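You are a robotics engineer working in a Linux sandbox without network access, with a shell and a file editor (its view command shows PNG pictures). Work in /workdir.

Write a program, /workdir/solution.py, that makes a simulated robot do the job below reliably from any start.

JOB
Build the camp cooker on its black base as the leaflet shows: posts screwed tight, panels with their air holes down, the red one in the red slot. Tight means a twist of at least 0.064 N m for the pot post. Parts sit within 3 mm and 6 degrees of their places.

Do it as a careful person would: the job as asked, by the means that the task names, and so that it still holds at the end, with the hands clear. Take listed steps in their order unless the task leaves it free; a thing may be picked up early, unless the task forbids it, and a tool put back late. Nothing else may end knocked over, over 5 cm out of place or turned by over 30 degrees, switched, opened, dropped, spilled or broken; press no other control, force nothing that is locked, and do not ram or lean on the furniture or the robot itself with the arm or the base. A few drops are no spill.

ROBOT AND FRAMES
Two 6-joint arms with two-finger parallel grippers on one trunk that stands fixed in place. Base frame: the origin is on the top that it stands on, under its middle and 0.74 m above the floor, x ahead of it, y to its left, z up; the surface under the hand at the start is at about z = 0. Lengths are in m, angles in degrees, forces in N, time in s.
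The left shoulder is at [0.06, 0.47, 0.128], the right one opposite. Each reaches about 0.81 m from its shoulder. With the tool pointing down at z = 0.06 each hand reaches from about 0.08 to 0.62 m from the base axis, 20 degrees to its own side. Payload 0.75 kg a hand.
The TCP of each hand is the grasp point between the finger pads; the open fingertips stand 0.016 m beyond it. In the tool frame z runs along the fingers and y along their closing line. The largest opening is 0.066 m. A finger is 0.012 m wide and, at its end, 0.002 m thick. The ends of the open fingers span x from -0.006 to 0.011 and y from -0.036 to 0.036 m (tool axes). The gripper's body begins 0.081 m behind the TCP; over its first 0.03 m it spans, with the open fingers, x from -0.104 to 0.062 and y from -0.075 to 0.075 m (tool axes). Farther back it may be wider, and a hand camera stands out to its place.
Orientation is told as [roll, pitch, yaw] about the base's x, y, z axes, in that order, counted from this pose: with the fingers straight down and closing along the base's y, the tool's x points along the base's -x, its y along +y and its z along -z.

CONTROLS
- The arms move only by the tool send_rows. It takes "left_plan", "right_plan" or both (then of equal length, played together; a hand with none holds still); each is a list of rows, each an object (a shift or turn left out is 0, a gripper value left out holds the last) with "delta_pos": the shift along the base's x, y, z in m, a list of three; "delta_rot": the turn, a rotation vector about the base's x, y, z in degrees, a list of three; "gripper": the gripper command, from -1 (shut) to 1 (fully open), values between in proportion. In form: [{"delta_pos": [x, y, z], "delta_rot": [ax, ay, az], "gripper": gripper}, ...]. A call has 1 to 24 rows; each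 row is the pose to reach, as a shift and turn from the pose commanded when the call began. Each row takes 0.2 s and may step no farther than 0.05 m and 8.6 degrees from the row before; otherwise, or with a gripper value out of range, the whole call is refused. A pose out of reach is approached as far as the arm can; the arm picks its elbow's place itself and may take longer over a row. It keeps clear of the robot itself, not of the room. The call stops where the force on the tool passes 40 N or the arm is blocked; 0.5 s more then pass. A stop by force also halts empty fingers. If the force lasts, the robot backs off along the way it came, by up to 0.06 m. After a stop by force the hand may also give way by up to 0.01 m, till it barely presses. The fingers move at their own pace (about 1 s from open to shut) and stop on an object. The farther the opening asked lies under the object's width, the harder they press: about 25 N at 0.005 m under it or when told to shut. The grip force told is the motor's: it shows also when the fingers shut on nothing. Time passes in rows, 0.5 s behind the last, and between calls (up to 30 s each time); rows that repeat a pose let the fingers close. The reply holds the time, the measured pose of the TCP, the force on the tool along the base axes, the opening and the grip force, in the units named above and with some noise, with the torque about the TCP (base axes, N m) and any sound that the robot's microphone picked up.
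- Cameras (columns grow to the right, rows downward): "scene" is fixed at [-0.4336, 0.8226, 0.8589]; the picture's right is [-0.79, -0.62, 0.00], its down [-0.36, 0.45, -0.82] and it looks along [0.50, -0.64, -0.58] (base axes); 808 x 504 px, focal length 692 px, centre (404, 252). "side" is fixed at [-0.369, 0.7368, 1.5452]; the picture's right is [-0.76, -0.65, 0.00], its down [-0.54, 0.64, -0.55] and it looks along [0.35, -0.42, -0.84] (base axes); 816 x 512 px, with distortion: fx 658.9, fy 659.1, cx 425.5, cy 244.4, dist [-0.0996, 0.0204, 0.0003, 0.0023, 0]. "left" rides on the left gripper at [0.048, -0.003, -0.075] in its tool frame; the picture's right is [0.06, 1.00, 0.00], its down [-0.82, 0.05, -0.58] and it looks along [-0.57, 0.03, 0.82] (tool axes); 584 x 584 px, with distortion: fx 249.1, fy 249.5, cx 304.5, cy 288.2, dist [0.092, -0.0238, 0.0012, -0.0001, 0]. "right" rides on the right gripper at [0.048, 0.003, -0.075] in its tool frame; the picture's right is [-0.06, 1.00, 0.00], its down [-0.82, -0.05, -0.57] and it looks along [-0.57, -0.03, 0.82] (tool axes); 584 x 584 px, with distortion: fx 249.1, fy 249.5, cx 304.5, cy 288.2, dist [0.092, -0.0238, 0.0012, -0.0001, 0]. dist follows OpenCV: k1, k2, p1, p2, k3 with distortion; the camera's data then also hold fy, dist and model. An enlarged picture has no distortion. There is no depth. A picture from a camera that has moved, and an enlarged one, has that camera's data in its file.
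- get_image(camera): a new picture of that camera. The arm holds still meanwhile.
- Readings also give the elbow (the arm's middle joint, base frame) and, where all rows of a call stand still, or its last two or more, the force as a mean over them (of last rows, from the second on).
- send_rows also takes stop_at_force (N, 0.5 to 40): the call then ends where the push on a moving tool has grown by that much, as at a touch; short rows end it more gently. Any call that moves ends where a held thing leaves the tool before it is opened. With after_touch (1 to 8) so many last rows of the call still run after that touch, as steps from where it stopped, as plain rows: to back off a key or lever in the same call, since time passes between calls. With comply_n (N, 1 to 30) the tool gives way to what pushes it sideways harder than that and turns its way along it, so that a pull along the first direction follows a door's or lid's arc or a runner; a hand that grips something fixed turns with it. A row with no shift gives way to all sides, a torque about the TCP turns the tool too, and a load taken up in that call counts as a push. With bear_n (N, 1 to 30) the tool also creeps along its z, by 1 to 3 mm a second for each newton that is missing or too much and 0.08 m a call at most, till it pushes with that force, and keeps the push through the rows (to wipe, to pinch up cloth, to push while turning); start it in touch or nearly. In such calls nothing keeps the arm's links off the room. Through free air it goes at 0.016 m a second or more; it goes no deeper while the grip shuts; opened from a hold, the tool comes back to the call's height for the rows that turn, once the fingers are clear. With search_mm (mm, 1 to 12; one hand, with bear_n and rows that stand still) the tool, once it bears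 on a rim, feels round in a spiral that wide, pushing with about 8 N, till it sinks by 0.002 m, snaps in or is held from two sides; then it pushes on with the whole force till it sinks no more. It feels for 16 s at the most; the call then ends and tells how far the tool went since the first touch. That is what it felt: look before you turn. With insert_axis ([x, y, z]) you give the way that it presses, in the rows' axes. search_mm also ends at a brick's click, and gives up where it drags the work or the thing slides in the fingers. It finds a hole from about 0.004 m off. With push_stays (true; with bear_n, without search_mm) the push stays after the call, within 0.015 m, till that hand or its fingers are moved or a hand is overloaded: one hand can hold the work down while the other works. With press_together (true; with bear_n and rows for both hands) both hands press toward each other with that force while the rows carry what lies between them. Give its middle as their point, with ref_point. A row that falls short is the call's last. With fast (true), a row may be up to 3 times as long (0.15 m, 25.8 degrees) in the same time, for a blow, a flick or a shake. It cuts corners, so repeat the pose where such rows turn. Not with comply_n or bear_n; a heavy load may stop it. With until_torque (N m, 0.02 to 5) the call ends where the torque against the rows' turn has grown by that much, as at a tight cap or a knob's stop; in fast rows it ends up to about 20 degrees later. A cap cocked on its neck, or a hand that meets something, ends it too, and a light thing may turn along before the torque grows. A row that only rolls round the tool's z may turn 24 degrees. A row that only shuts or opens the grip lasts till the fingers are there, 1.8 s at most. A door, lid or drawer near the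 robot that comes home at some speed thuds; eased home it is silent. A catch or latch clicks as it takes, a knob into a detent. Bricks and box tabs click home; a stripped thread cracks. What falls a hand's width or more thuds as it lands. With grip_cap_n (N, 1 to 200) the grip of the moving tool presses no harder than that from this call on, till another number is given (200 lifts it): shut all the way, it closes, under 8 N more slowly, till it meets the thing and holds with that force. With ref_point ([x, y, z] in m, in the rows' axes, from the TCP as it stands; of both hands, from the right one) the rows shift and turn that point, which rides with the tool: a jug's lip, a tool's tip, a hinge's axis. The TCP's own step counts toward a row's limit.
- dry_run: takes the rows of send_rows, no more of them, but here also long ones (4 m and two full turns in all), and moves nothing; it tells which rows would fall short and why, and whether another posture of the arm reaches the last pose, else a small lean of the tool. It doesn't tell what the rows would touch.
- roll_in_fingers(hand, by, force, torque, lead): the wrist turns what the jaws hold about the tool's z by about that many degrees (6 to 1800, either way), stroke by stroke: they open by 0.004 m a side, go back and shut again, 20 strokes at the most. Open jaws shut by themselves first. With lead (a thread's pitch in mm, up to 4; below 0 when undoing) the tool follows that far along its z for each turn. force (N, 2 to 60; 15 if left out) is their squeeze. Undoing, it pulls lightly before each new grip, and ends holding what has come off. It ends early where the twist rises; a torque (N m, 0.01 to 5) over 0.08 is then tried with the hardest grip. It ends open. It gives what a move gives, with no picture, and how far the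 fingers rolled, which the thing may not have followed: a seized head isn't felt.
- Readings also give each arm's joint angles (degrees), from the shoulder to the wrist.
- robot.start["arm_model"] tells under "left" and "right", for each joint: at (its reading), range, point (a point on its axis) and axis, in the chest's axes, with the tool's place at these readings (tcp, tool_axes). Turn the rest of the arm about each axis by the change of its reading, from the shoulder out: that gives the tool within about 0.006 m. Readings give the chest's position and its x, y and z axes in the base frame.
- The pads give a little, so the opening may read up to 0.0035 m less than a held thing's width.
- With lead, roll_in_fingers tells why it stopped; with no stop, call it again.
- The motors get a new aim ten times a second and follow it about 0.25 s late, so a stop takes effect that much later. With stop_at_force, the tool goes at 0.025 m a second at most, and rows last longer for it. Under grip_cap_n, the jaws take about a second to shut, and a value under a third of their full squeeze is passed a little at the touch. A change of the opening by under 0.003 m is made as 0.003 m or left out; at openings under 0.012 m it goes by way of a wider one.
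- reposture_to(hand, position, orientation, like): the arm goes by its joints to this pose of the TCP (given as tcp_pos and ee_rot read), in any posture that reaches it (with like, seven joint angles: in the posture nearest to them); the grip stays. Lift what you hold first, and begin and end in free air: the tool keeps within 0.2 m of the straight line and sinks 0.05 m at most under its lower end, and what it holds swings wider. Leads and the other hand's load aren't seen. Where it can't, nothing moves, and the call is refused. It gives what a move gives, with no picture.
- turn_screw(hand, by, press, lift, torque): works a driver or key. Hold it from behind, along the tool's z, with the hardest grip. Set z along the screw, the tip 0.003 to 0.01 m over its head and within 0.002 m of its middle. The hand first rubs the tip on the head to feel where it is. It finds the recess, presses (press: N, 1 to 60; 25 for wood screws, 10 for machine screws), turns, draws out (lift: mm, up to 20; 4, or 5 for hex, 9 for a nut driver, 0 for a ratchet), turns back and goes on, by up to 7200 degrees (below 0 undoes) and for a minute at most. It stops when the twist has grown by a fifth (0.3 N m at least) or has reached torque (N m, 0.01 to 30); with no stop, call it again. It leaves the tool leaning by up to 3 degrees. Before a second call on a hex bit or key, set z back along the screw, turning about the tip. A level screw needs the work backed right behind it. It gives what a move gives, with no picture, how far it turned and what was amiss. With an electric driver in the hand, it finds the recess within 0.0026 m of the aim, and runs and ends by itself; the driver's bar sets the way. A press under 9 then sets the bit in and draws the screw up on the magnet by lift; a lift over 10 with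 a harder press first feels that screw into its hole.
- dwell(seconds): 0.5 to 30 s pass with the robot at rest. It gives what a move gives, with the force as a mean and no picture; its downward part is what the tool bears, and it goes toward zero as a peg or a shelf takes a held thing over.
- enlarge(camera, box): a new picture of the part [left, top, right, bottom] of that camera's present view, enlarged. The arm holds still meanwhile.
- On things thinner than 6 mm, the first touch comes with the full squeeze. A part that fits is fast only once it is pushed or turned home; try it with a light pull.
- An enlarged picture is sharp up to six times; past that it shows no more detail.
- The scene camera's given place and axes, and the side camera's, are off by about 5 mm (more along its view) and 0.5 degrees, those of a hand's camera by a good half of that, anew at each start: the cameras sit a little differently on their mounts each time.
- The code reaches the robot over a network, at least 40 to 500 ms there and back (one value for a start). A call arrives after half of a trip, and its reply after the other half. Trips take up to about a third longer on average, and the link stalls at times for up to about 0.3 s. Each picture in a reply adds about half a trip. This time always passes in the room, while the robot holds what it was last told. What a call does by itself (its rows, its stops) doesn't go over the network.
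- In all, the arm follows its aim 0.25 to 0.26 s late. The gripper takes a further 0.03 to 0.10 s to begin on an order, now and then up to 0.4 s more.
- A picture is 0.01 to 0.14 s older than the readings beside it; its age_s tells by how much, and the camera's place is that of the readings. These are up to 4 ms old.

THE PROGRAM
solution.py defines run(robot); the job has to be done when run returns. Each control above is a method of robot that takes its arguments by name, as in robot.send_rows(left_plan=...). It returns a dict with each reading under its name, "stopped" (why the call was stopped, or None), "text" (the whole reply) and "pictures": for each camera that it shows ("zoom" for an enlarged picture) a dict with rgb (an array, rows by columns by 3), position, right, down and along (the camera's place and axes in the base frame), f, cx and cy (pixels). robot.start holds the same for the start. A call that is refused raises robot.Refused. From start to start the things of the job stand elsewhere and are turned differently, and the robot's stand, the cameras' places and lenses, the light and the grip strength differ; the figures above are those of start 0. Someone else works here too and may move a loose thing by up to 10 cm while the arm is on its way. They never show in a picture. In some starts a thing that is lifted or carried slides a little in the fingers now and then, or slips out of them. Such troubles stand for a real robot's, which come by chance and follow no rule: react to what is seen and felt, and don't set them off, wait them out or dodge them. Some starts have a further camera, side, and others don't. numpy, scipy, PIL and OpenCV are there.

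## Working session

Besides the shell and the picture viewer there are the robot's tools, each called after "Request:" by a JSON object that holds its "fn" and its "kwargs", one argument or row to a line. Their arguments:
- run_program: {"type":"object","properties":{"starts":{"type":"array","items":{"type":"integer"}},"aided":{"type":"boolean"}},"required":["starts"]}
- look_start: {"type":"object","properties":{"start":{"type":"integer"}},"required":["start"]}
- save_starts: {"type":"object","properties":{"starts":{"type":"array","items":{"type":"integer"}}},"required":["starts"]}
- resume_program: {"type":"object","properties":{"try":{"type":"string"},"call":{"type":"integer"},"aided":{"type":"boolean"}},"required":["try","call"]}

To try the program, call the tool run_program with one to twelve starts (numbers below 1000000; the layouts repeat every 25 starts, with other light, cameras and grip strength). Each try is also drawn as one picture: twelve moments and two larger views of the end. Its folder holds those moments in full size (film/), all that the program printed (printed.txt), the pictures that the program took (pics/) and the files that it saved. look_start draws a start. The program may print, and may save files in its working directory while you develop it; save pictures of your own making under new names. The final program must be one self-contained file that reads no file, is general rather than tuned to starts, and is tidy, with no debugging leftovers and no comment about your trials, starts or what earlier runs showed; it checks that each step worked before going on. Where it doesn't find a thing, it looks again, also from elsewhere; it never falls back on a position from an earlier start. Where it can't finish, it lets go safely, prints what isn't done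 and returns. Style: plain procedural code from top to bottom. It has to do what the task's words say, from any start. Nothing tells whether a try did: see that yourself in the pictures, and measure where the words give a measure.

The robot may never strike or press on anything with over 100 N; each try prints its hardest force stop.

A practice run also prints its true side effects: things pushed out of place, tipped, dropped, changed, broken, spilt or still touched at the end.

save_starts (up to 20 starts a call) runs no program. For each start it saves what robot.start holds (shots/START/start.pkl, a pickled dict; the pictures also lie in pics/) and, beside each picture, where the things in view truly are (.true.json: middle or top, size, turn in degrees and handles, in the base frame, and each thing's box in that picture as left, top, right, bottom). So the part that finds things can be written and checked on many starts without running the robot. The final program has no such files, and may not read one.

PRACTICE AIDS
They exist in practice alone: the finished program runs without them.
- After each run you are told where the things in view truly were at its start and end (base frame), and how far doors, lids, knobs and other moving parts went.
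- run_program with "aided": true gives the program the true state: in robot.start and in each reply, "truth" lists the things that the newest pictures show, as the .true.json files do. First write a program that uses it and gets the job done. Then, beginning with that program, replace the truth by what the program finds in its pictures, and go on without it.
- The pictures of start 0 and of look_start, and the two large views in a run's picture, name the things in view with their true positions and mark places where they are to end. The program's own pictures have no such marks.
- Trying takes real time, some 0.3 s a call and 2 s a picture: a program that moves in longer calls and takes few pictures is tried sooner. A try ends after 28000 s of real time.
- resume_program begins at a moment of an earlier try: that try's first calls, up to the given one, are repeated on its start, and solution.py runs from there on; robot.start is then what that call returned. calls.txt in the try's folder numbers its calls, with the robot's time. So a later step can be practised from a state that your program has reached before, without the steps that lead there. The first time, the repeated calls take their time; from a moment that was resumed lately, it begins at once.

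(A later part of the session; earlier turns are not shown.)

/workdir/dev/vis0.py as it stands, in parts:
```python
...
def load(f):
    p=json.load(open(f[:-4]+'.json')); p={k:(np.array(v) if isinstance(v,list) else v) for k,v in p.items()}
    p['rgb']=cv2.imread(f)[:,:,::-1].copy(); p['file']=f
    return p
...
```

```bash
cd /workdir; cat > tmp/a.py <<'E'
import pickle,numpy as np
np.set_printoptions(precision=2,suppress=True,linewidth=200)
D=pickle.load(open('runs/007_start1/log.pkl','rb'))
for h in('right','left'):
  X=[e for e in D['extra'] if e[0]==h]
  u=np.degrees([e[2] for e in X]); q1=np.degrees([e[3] for e in X]); q2=np.degrees([e[4] for e in X]); n=np.array([e[1] for e in X])[1:]
  dq=q2[1:]-q2[:-1]; e=(u-q2)[1:]; du=np.diff(u,axis=0)
  print(h,'creep rms',(q2-q1).std(0))
  for j in range(6):
    s=''
    for k in(1,3,6):
      for sg in(-1,1):
        m=(n==k)&(dq[:,j]*sg>.15)
        s+=f' | n{k} {sg:+d} {m.sum():2d} {e[m,j].mean():5.2f}±{e[m,j].std():.2f}'
    print(j,s)
  if h=='right':
    for j in(0,1,2,4):
      print(j,' '.join(f'[{du[i,j]:.2f} {dq[i,j]:.2f} {e[i,j]:.2f}]' for i in range(35,59)))
E
python3 tmp/a.py 2>/dev/null; head -c 700 runs/007_start1/printed.txt; sed -n '20,28p' runs/007_start1/calls.txt
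```

```text
right creep rms [0.02 0.04 0.07 0.03 0.08 0.05]
0  | n1 -1  0   nan±nan | n1 +1  0   nan±nan | n3 -1  2  0.03±0.09 | n3 +1  0   nan±nan | n6 -1  1  0.06±0.00 | n6 +1  1  0.65±0.00
1  | n1 -1  3 -0.18±0.09 | n1 +1  1  0.96±0.00 | n3 -1  3 -0.26±0.13 | n3 +1  1  0.98±0.00 | n6 -1  1  0.75±0.00 | n6 +1  1  1.39±0.00
2  | n1 -1  2 -1.57±0.28 | n1 +1  3 -0.85±0.27 | n3 -1  7 -1.62±0.22 | n3 +1  2 -1.04±0.07 | n6 -1  1 -1.61±0.00 | n6 +1  5 -1.40±0.21
3  | n1 -1  0   nan±nan | n1 +1  3 -0.85±0.14 | n3 -1  1 -0.80±0.00 | n3 +1  2 -0.90±0.04 | n6 -1  1 -0.83±0.00 | n6 +1  1 -1.00±0.00
4  | n1 -1  4  0.41±0.32 | n1 +1  3  0.29±0.19 | n3 -1  5  0.51±0.19 | n3 +1  6  0.29±0.18 | n6 -1  6  0.63±0.21 | n6 +1  6  0.54±0.26
5  | n1 -1  2  0.40±0.06 | n1 +1  0   nan±nan | n3 -1  2  0.26±0.01 | n3 +1  2  0.74±0.12 | n6 -1  1  0.64±0.00 | n6 +1  4  0.57±0.18
0 [0.05 -0.01 0.10] [-0.02 -0.06 0.15] [0.07 -0.02 0.23] [0.07 0.00 0.30] [-0.17 -0.05 0.18] [0.00 0.03 0.15] [0.34 -0.05 0.54] [0.09 0.07 0.56] [0.07 0.09 0.54] [0.26 0.06 0.73] [-0.10 0.03 0.60] [0.47 0.43 0.65] [-0.07 0.02 0.56] [0.15 0.06 0.65] [-0.34 0.01 0.30] [0.05 0.01 0.34] [-0.75 -0.47 0.06] [0.07 -0.03 0.16] [-0.19 -0.02 -0.00] [0.19 -0.05 0.23] [0.01 0.03 0.21] [-0.18 -0.05 0.08] [0.34 -0.02 0.44] [-0.10 -0.02 0.36]
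1 [0.10 -0.17 -0.09] [0.08 0.00 -0.01] [-0.14 -0.05 -0.09] [-0.04 0.03 -0.17] [0.74 -0.17 0.75] [0.36 0.10 1.01] [-0.28 0.03 0.71] [-0.18 -0.01 0.53] [-0.64 -0.07 -0.04] [0.16 -0.06 0.18] [-0.16 0.02 0.00] [0.00 -0.07 0.08] [-0.00 -0.08 0.15] [0.00 -0.08 0.23] [0.00 0.03 0.20] [0.00 0.01 0.20] [0.31 0.01 0.49] [0.03 0.03 0.49] [0.34 -0.01 0.84] [-0.59 -0.05 0.31] [1.43 0.34 1.39] [-0.21 -0.04 1.22] [-0.80 0.02 0.39] [-0.07 -0.04 0.36]
2 [-0.46 0.10 -1.73] [-0.52 -0.44 -1.81] [0.11 -0.30 -1.41] [-0.28 -0.17 -1.52] [-0.05 0.21 -1.78] [0.00 -0.17 -1.61] [0.00 -0.04 -1.57] [0.00 -0.04 -1.53] [0.00 0.04 -1.57] [0.26 -0.01 -1.30] [-0.15 -0.03 -1.43] [0.32 0.01 -1.12] [-0.12 0.06 -1.30] [-0.21 -0.01 -1.50] [-0.09 -0.13 -1.46] [0.21 -0.07 -1.18] [-0.21 -0.06 -1.34] [0.00 -0.08 -1.25] [0.14 0.02 -1.14] [0.66 0.74 -1.22] [0.69 0.85 -1.38] [0.43 0.47 -1.42] [0.53 0.31 -1.20] [-0.03 0.07 -1.30]
4 [0.00 -0.33 0.38] [0.00 -0.06 0.44] [0.00 0.15 0.28] [0.06 0.04 0.30] [0.01 -0.64 0.95] [0.04 0.37 0.62] [-0.00 0.11 0.51] [-0.11 -0.15 0.55] [0.00 -0.08 0.63] [0.25 0.47 0.41] [-0.25 -0.59 0.75] [0.00 0.26 0.49] [0.00 0.02 0.47] [0.00 0.39 0.08] [0.35 -0.00 0.43] [0.06 0.06 0.43] [-0.41 -0.26 0.28] [0.11 0.05 0.34] [-0.04 -0.21 0.51] [-0.07 -0.29 0.73] [0.17 0.11 0.79] [-0.15 -0.13 0.77] [0.57 0.48 0.87] [0.07 0.16 0.77]
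left creep rms [0.02 0.05 0.09 0.04 0.09 0.04]
0  | n1 -1  0   nan±nan | n1 +1  1  0.76±0.00 | n3 -1  1  0.29±0.00 | n3 +1  0   nan±nan | n6 -1  4  0.34±0.02 | n6 +1  2  0.74±0.00
1  | n1 -1  2 -1.30±0.25 | n1 +1  5  0.16±0.14 | n3 -1  3 -1.20±0.15 | n3 +1  3  0.25±0.06 | n6 -1  5 -1.16±0.12 | n6 +1  4  0.19±0.08
2  | n1 -1  5 -0.15±0.30 | n1 +1  4  0.02±0.19 | n3 -1  5 -0.09±0.24 | n3 +1  4  0.12±0.15 | n6 -1  8 -0.11±0.33 | n6 +1  5  0.14±0.16
3  | n1 -1  2 -1.46±0.08 | n1 +1  2 -1.27±0.04 | n3 -1  4 -1.24±0.04 | n3 +1  4 -1.40±0.08 | n6 -1  4 -1.24±0.14 | n6 +1  3 -1.29±0.04
4  | n1 -1  7 -0.53±0.15 | n1 +1  7 -0.77±0.16 | n3 -1  6 -0.50±0.17 | n3 +1  7 -0.92±0.15 | n6 -1  8 -0.62±0.11 | n6 +1  6 -0.87±0.25
5  | n1 -1  1  0.89±0.00 | n1 +1  0   nan±nan | n3 -1  3  0.85±0.13 | n3 +1  3  1.05±0.14 | n6 -1  3  0.83±0.10 | n6 +1  4  0.91±0.07
      fit1 c7 v[3] finger share 0.91 n 72 at [2.42 1.53 1.71] tilt 0.1 d [ 2.42  1.53  1.71  0.02 -0.07 -0.34]
      fit2 c7 v[4] finger share 0.98 n 60 at [2.91 1.57 0.47] tilt 0.1 d [ 2.91  1.57  0.47  0.05 -0.04 -0.27]
      fit3 c9 v[5] base share 1.00 n 389 at [337.97 -67.86  11.85] tilt 2.0 d [-0.11  0.06  0.62  0.91  0.85  0.2 ]
      fit4 c11 v[6] base share 0.98 n 474 at [328.58 -71.96  11.48] tilt 2.1 d [ 0.28 -0.14  0.54  0.38 -0.01 -0.02]
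      fit5 c13 v[7] base share 1.00 n 512 at [332.36 -66.87   8.46] tilt 1.1 d [-0.12 -0.44  1.15 -0.97  0.12 -0.24]
      fit6 c15 v[8] base share 0.99 n 511 at [333.91 -72.64  11.42] tilt 2.0 d [-0.08 -0.22  0.21  0.03  0.24 -0.17]
      fit7 20 36.0 s send_rows
21 36.3 s enlarge
22 38.3 s send_rows
23 39.3 s send_rows
24 40.7 s dwell
25 41.6 s send_rows
26 43.0 s dwell
27 44.0 s send_rows
28 45.5 s dwell
```

```bash
cd /workdir && ls -la . src dev tmp runs && cat src/00_head.py src/10_geom.py src/20_arm.py
```

```text
.:
total 72
drwxr-xr-x  9 agent agent  4096 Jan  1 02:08 .
drwxr-xr-x 22 root  root   4096 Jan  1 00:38 ..
drwxr-xr-x  2 agent agent  4096 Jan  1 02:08 dev
drwxr-xr-x  2 agent agent  4096 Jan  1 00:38 pics
drwxr-xr-x  8 agent agent  4096 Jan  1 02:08 runs
drwxr-xr-x 27 agent agent  4096 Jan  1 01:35 shots
-rw-r--r--  1 agent agent 36097 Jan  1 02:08 solution.py
drwxr-xr-x  2 agent agent  4096 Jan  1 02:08 src
drwxr-xr-x  3 agent agent  4096 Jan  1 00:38 start0
drwxr-xr-x  2 agent agent  4096 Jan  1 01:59 tmp

dev:
total 96
drwxr-xr-x 2 agent agent  4096 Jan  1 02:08 .
drwxr-xr-x 9 agent agent  4096 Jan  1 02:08 ..
-rwxr-xr-x 1 agent agent   520 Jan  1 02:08 build.sh
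-rw-r--r-- 1 agent agent 32050 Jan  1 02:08 core.py
-rw-r--r-- 1 agent agent  1384 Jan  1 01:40 e1.py
-rw-r--r-- 1 agent agent  1757 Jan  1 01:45 e2.py
-rw-r--r-- 1 agent agent  1073 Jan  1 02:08 e3.py
-rw-r--r-- 1 agent agent  2248 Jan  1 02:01 fitarm.py
-rw-r--r-- 1 agent agent  2156 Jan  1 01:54 fitbase.py
-rw-r--r-- 1 agent agent  1465 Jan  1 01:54 fitbase2.py
-rw-r--r-- 1 agent agent   753 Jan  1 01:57 fitbase3.py
-rw-r--r-- 1 agent agent  3484 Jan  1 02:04 fitfing.py
-rw-r--r-- 1 agent agent  1589 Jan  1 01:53 kin.py
-rw-r--r-- 1 agent agent  6611 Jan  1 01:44 vis0.py
-rw-r--r-- 1 agent agent  2973 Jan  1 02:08 wrap.py
-rw-r--r-- 1 agent agent  2367 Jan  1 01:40 xlib.py

runs:
total 32
drwxr-xr-x 8 agent agent 4096 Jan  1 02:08 .
drwxr-xr-x 9 agent agent 4096 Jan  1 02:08 ..
drwxr-xr-x 4 agent agent 4096 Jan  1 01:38 003_start0
drwxr-xr-x 4 agent agent 4096 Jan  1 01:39 004_start0
drwxr-xr-x 4 agent agent 4096 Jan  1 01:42 005_start0
drwxr-xr-x 4 agent agent 4096 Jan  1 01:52 006_start1
drwxr-xr-x 4 agent agent 4096 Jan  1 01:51 006_start3
drwxr-xr-x 4 agent agent 4096 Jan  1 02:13 007_start1

src:
total 48
drwxr-xr-x 2 agent agent  4096 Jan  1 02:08 .
drwxr-xr-x 9 agent agent  4096 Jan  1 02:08 ..
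-rw-r--r-- 1 agent agent   486 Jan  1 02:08 00_head.py
-rw-r--r-- 1 agent agent  2220 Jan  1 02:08 10_geom.py
-rw-r--r-- 1 agent agent  7390 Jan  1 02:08 20_arm.py
-rw-r--r-- 1 agent agent 14445 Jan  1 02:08 30_see.py
-rw-r--r-- 1 agent agent  7516 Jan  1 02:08 40_cal.py

tmp:
total 3736
drwxr-xr-x 2 agent agent    4096 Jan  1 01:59 .
drwxr-xr-x 9 agent agent    4096 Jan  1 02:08 ..
-rw-r--r-- 1 agent agent     775 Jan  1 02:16 a.py
-rw-r--r-- 1 agent agent     452 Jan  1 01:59 basex.pkl
-rw-r--r-- 1 agent agent   50478 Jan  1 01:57 cal.pkl
-rw-r--r-- 1 agent agent   50512 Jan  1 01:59 cal2.pkl
-rw-r--r-- 1 agent agent 1210173 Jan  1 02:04 m.png
-rw-r--r-- 1 agent agent 2468190 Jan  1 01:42 m2.png
-rw-r--r-- 1 agent agent     634 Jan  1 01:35 mont.py
-rw-r--r-- 1 agent agent    9679 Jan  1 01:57 o.txt
-rw-r--r-- 1 agent agent     922 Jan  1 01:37 tab.py
"""Builds the camp cooker with two soft arms, guided by the hand cameras."""
from types import SimpleNamespace

import cv2
import numpy as np
from numpy.linalg import inv, norm
from scipy.spatial import ConvexHull
from scipy.spatial.transform import Rotation

MM = 0.001
DEG = np.pi / 180
FINGERS_DOWN = np.diag([-1.0, 1.0, -1.0])
JOINTS = [0, 1, 3, 4, 5, 6]
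WIDEST = 0.066
TIP = 0.0166
MAT = 0.009

cell = SimpleNamespace()


class Trouble(Exception):
    """A step did not work."""


# ---------------------------------------------------------------- geometry


def turn(vector):
    """Rotation matrix of a rotation vector."""
    return cv2.Rodrigues(np.array(vector, float))[0]


def frame(rotation=None, origin=(0, 0, 0)):
    pose = np.eye(4)
    pose[:3, 3] = origin
    if rotation is not None:
        pose[:3, :3] = rotation
    return pose


def shift(x=0.0, y=0.0, z=0.0):
    return frame(origin=(x, y, z))


def spin(angle):
    """A turn about z."""
    return frame(turn([0, 0, angle]))


def twist(six):
    return frame(turn(six[3:]), six[:3])


def untwist(pose):
    return np.r_[pose[:3, 3], Rotation.from_matrix(pose[:3, :3]).as_rotvec()]


def gap(pose, goal):
    """Shift and turn, about the world's axes, that lead from pose to goal."""
    return np.r_[goal[:3, 3] - pose[:3, 3], Rotation.from_matrix(goal[:3, :3] @ pose[:3, :3].T).as_rotvec()]


def apply(pose, points):
    return np.asarray(points) @ pose[:3, :3].T + pose[:3, 3]


def unit(vector):
    return vector / (norm(vector, axis=-1, keepdims=True) + 1e-12)


def wrap(angle, period=2 * np.pi):
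    return (angle + period / 2) % period - period / 2


def bearing(vector):
    return np.arctan2(vector[1], vector[0])


def tilt_of(pose):
    return np.arccos(np.clip(pose[2, 2], -1, 1))


def spread(*values):
    """Six standard deviations from millimetres and degrees, given as (shift, turn) or all six."""
    values = np.repeat(values, 6 // len(values))
    return values * [MM, MM, MM, DEG, DEG, DEG]


def righted(pose, axis=(0, 0, 1)):
    """The pose turned the shortest way, about its origin, so that its z lies along the axis."""
    cross = np.cross(pose[:3, 2], axis)
    angle = np.arctan2(norm(cross), pose[:3, 2] @ axis)
    return frame(turn(unit(cross) * angle) @ pose[:3, :3], pose[:3, 3])


def hand_pose(point, heading, lean=0.0, bank=0.0):
    """Fingers down, the camera looking toward the heading; lean swings the fingertips that way."""
    return frame(turn([0, 0, heading]) @ turn([0, -lean, 0]) @ turn([bank, 0, 0]) @ FINGERS_DOWN, point)


def jacobian(function, x):
    value = function(x)
    return value, np.array([(function(x + 1e-5 * e) - value) / 1e-5 for e in np.eye(len(x))]).T


# ---------------------------------------------------------------- the arms

# Unknowns of an arm: its stand (6), joint zeros (6), sag under weight (6), camera mount (6).
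UNKNOWN_SPREAD = np.r_[spread(4, 4, 4, 0.8, 0.8, 1.0), np.array([1.5, 1, 1, 3, 3, 4]) * DEG,
                       np.array([0.001, 0.15, 0.25, 0.8, 0.8, 0.001]) * DEG, spread(3, 0.25)]
STICTION = np.array([0.22, 0.8, 0.65, 0.14, 0.25, 0.22]) * DEG


def reported_tool(reading, hand):
    rotation = Rotation.from_euler("xyz", reading[hand + "_ee_rot"], degrees=True).as_matrix()
    return frame(rotation @ FINGERS_DOWN, reading[hand + "_tcp_pos"])


def reported_camera(picture):
    axes = Rotation.from_matrix(np.c_[picture["right"], picture["down"], picture["along"]])
    return frame(axes.as_matrix(), picture["position"])


def new_arm(start, hand):
    model = start["arm_model"][hand]
    chest = np.array(start["chest position"])
    tool_axes = Rotation.from_matrix(np.array(model["tool_axes"]).T).as_matrix()
    arm = SimpleNamespace(
        hand=hand, zero=np.radians(model["at"])[JOINTS], limits=np.radians(model["range"])[JOINTS],
        points=np.array(model["point"])[JOINTS] + chest, axes=unit(np.array(model["axis"])[JOINTS]),
        tool_at_zero=frame(tool_axes, model["tcp"] + chest), unknowns=np.zeros(24), sightings=[],
        mount_seen=None, held=None, mount=inv(reported_tool(start, hand)) @ reported_camera(start["pictures"][hand]))
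    arm.shoulder = arm.points[1]
    arm.joints = arm.zero.copy()
    arm.aim = arm.zero.copy()
    arm.slack = np.zeros(6)
    return arm


def chain(arm, joints):
    """Nominal tool pose, with every joint's axis and a point on it."""
    pose, axes, points = np.eye(4), [], []
    for axis, point, angle in zip(arm.axes, arm.points, joints - arm.zero):
        axes.append(pose[:3, :3] @ axis)
        points.append(apply(pose, point))
        rotation = turn(axis * angle)
        pose = pose @ frame(rotation, point - rotation @ point)
    return pose @ arm.tool_at_zero, np.array(axes), np.array(points)


def motion_matrix(arm, joints, point=None):
    """Shift of a point riding on the tool, and the tool's turn, per turn of each joint."""
    pose, axes, points = chain(arm, joints)
    return np.r_[np.cross(axes, (pose[:3, 3] if point is None else point) - points).T, axes.T]


def weight_torques(arm, joints):
    pose, axes, points = chain(arm, joints)
    links = [(1, 8.0, (points[1] + points[2]) / 2), (2, 7.0, (points[2] + points[4]) / 2),
             (5, 9.0, apply(pose, [0, 0, -0.12]))]
    torques = np.zeros(6)
    for last, weight, centre in links:
        lever = centre - points
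        torques[:last + 1] += (weight * (axes[:, 1] * lever[:, 0] - axes[:, 0] * lever[:, 1]))[:last + 1]
    return torques


def true_tool(arm, joints=None, unknowns=None, torques=None):
    """Where the tool really is at these motor angles."""
    joints = arm.joints if joints is None else joints
    unknowns = arm.unknowns if unknowns is None else unknowns
    torques = weight_torques(arm, joints) if torques is None else torques
    stand = shift(*arm.shoulder) @ twist(unknowns[:6]) @ shift(*-arm.shoulder)
    return stand @ chain(arm, joints + unknowns[6:12] + unknowns[12:18] * torques)[0]


def true_mount(arm, unknowns=None):
    return twist((arm.unknowns if unknowns is None else unknowns)[18:]) @ arm.mount


def solve_joints(arm, goal, joints, nominal=False):
    """Motor angles that bring the tool to the goal, or None."""
    joints = np.array(joints, float)
    for _ in range(30):
        error = gap(chain(arm, joints)[0] if nominal else true_tool(arm, joints), goal)
        if np.abs(error).max() < 1e-5:
            return joints
        step = np.linalg.solve(motion_matrix(arm, joints), error)
        joints += step * min(1.0, 0.4 / np.abs(step).max())
    return None


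def posture(arm, goal):
    """Motor angles for the goal with room left in every joint, or None."""
    outward = bearing(goal[:3, 3] - goal[:3, 2] * 0.2 - arm.shoulder)
    guess = np.array([0, 20, 65, 0, 95, 0]) * DEG
    guess[0] = arm.zero[0] + arm.axes[0, 2] * wrap(outward - bearing(arm.points[4] - arm.shoulder))
    pose, axes, _ = chain(arm, guess)
    swung = righted(goal, pose[:3, 2])
    guess[5] = wrap(gap(pose, swung)[3:] @ axes[5])
    joints = solve_joints(arm, goal, guess)
    if joints is None:
        return None
    joints[5] = wrap(joints[5])
    margin = np.array([5, 3, 14, 5, 3, 6]) * DEG
    inside = (joints > arm.limits[:, 0] + margin) & (joints < arm.limits[:, 1] - margin)
    return joints if inside.all() else None


def take_reading(reading):
    cell.reading = reading
    for arm in cell.arms:
        rough = np.radians(reading[arm.hand + "_joint angles"])[JOINTS]
        exact = solve_joints(arm, reported_tool(reading, arm.hand), rough, nominal=True)
        arm.joints = rough if exact is None else exact
        arm.opening = reading[arm.hand + "_gripper_width"]
        arm.force = np.array(reading[arm.hand + "_contact_force"])


def send_aims(arm, aims, **options):
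    """Plays the motor aims as rows. Tells whether they all ran."""
    for first in range(0, len(aims), 24):
        origin, batch = chain(arm, arm.aim)[0], aims[first:first + 24]
        steps = [gap(origin, chain(arm, aim)[0]) for aim in batch]
        rows = [{"delta_pos": s[:3].tolist(), "delta_rot": np.degrees(s[3:]).tolist()} for s in steps]
        reading = cell.robot.send_rows(**{arm.hand + "_plan": rows}, **options)
        take_reading(reading)
        arm.aim = np.array(batch[-1])
        if reading["stopped"] or "out of reach" in reading["text"]:
            arm.aim = arm.joints + arm.slack
            return False
    return True


def straight_path(arm, start, goal, pace):
    """Motor angles along a straight line of the tool, eased at both ends."""
    ends = chain(arm, start)[0], chain(arm, goal)[0]
    swing = sum(norm(gap(*[chain(arm, start + (goal - start) * (k + i) / 4)[0] for i in (0, 1)])[3:]) for k in range(4))
    count = int(1.6 * max(norm(ends[1][:3, 3] - ends[0][:3, 3]) / pace, swing / (7 * DEG))) + 2
    path = []
    for t in 0.5 - 0.5 * np.cos(np.pi * np.arange(1, count + 1) / count):
        joints = start + (goal - start) * t
        pose = frame(chain(arm, joints)[0][:3, :3], ends[0][:3, 3] * (1 - t) + ends[1][:3, 3] * t)
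        exact = solve_joints(arm, pose, joints, nominal=True)
        fits = exact is not None and np.all(np.abs(exact - arm.limits.mean(1)) < np.ptp(arm.limits, axis=1) / 2 - 2 * DEG)
        path.append(exact if fits else joints)
    return path


def travel(arm, *goals, pace=0.04):
    """Moves through the poses in free air, to within some millimetres."""
    aims, start = [], arm.aim - arm.slack
    for goal in goals:
        joints = posture(arm, goal)
        if joints is None:
            raise Trouble("the %s hand cannot reach %s" % (arm.hand, goal[:3, 3].round(3)))
        aims += [step + arm.slack for step in straight_path(arm, start, joints, pace)]
        start = joints
    if not send_aims(arm, aims):
        raise Trouble("the %s hand was stopped on its way" % arm.hand)


def set_opening(arm, width, **options):
    """Opens or shuts the fingers and waits for them."""
    row = {"gripper": float(np.clip(2 * width / WIDEST - 1, -1, 1))}
    take_reading(cell.robot.send_rows(**{arm.hand + "_plan": [row, row, row]}, **options))
```

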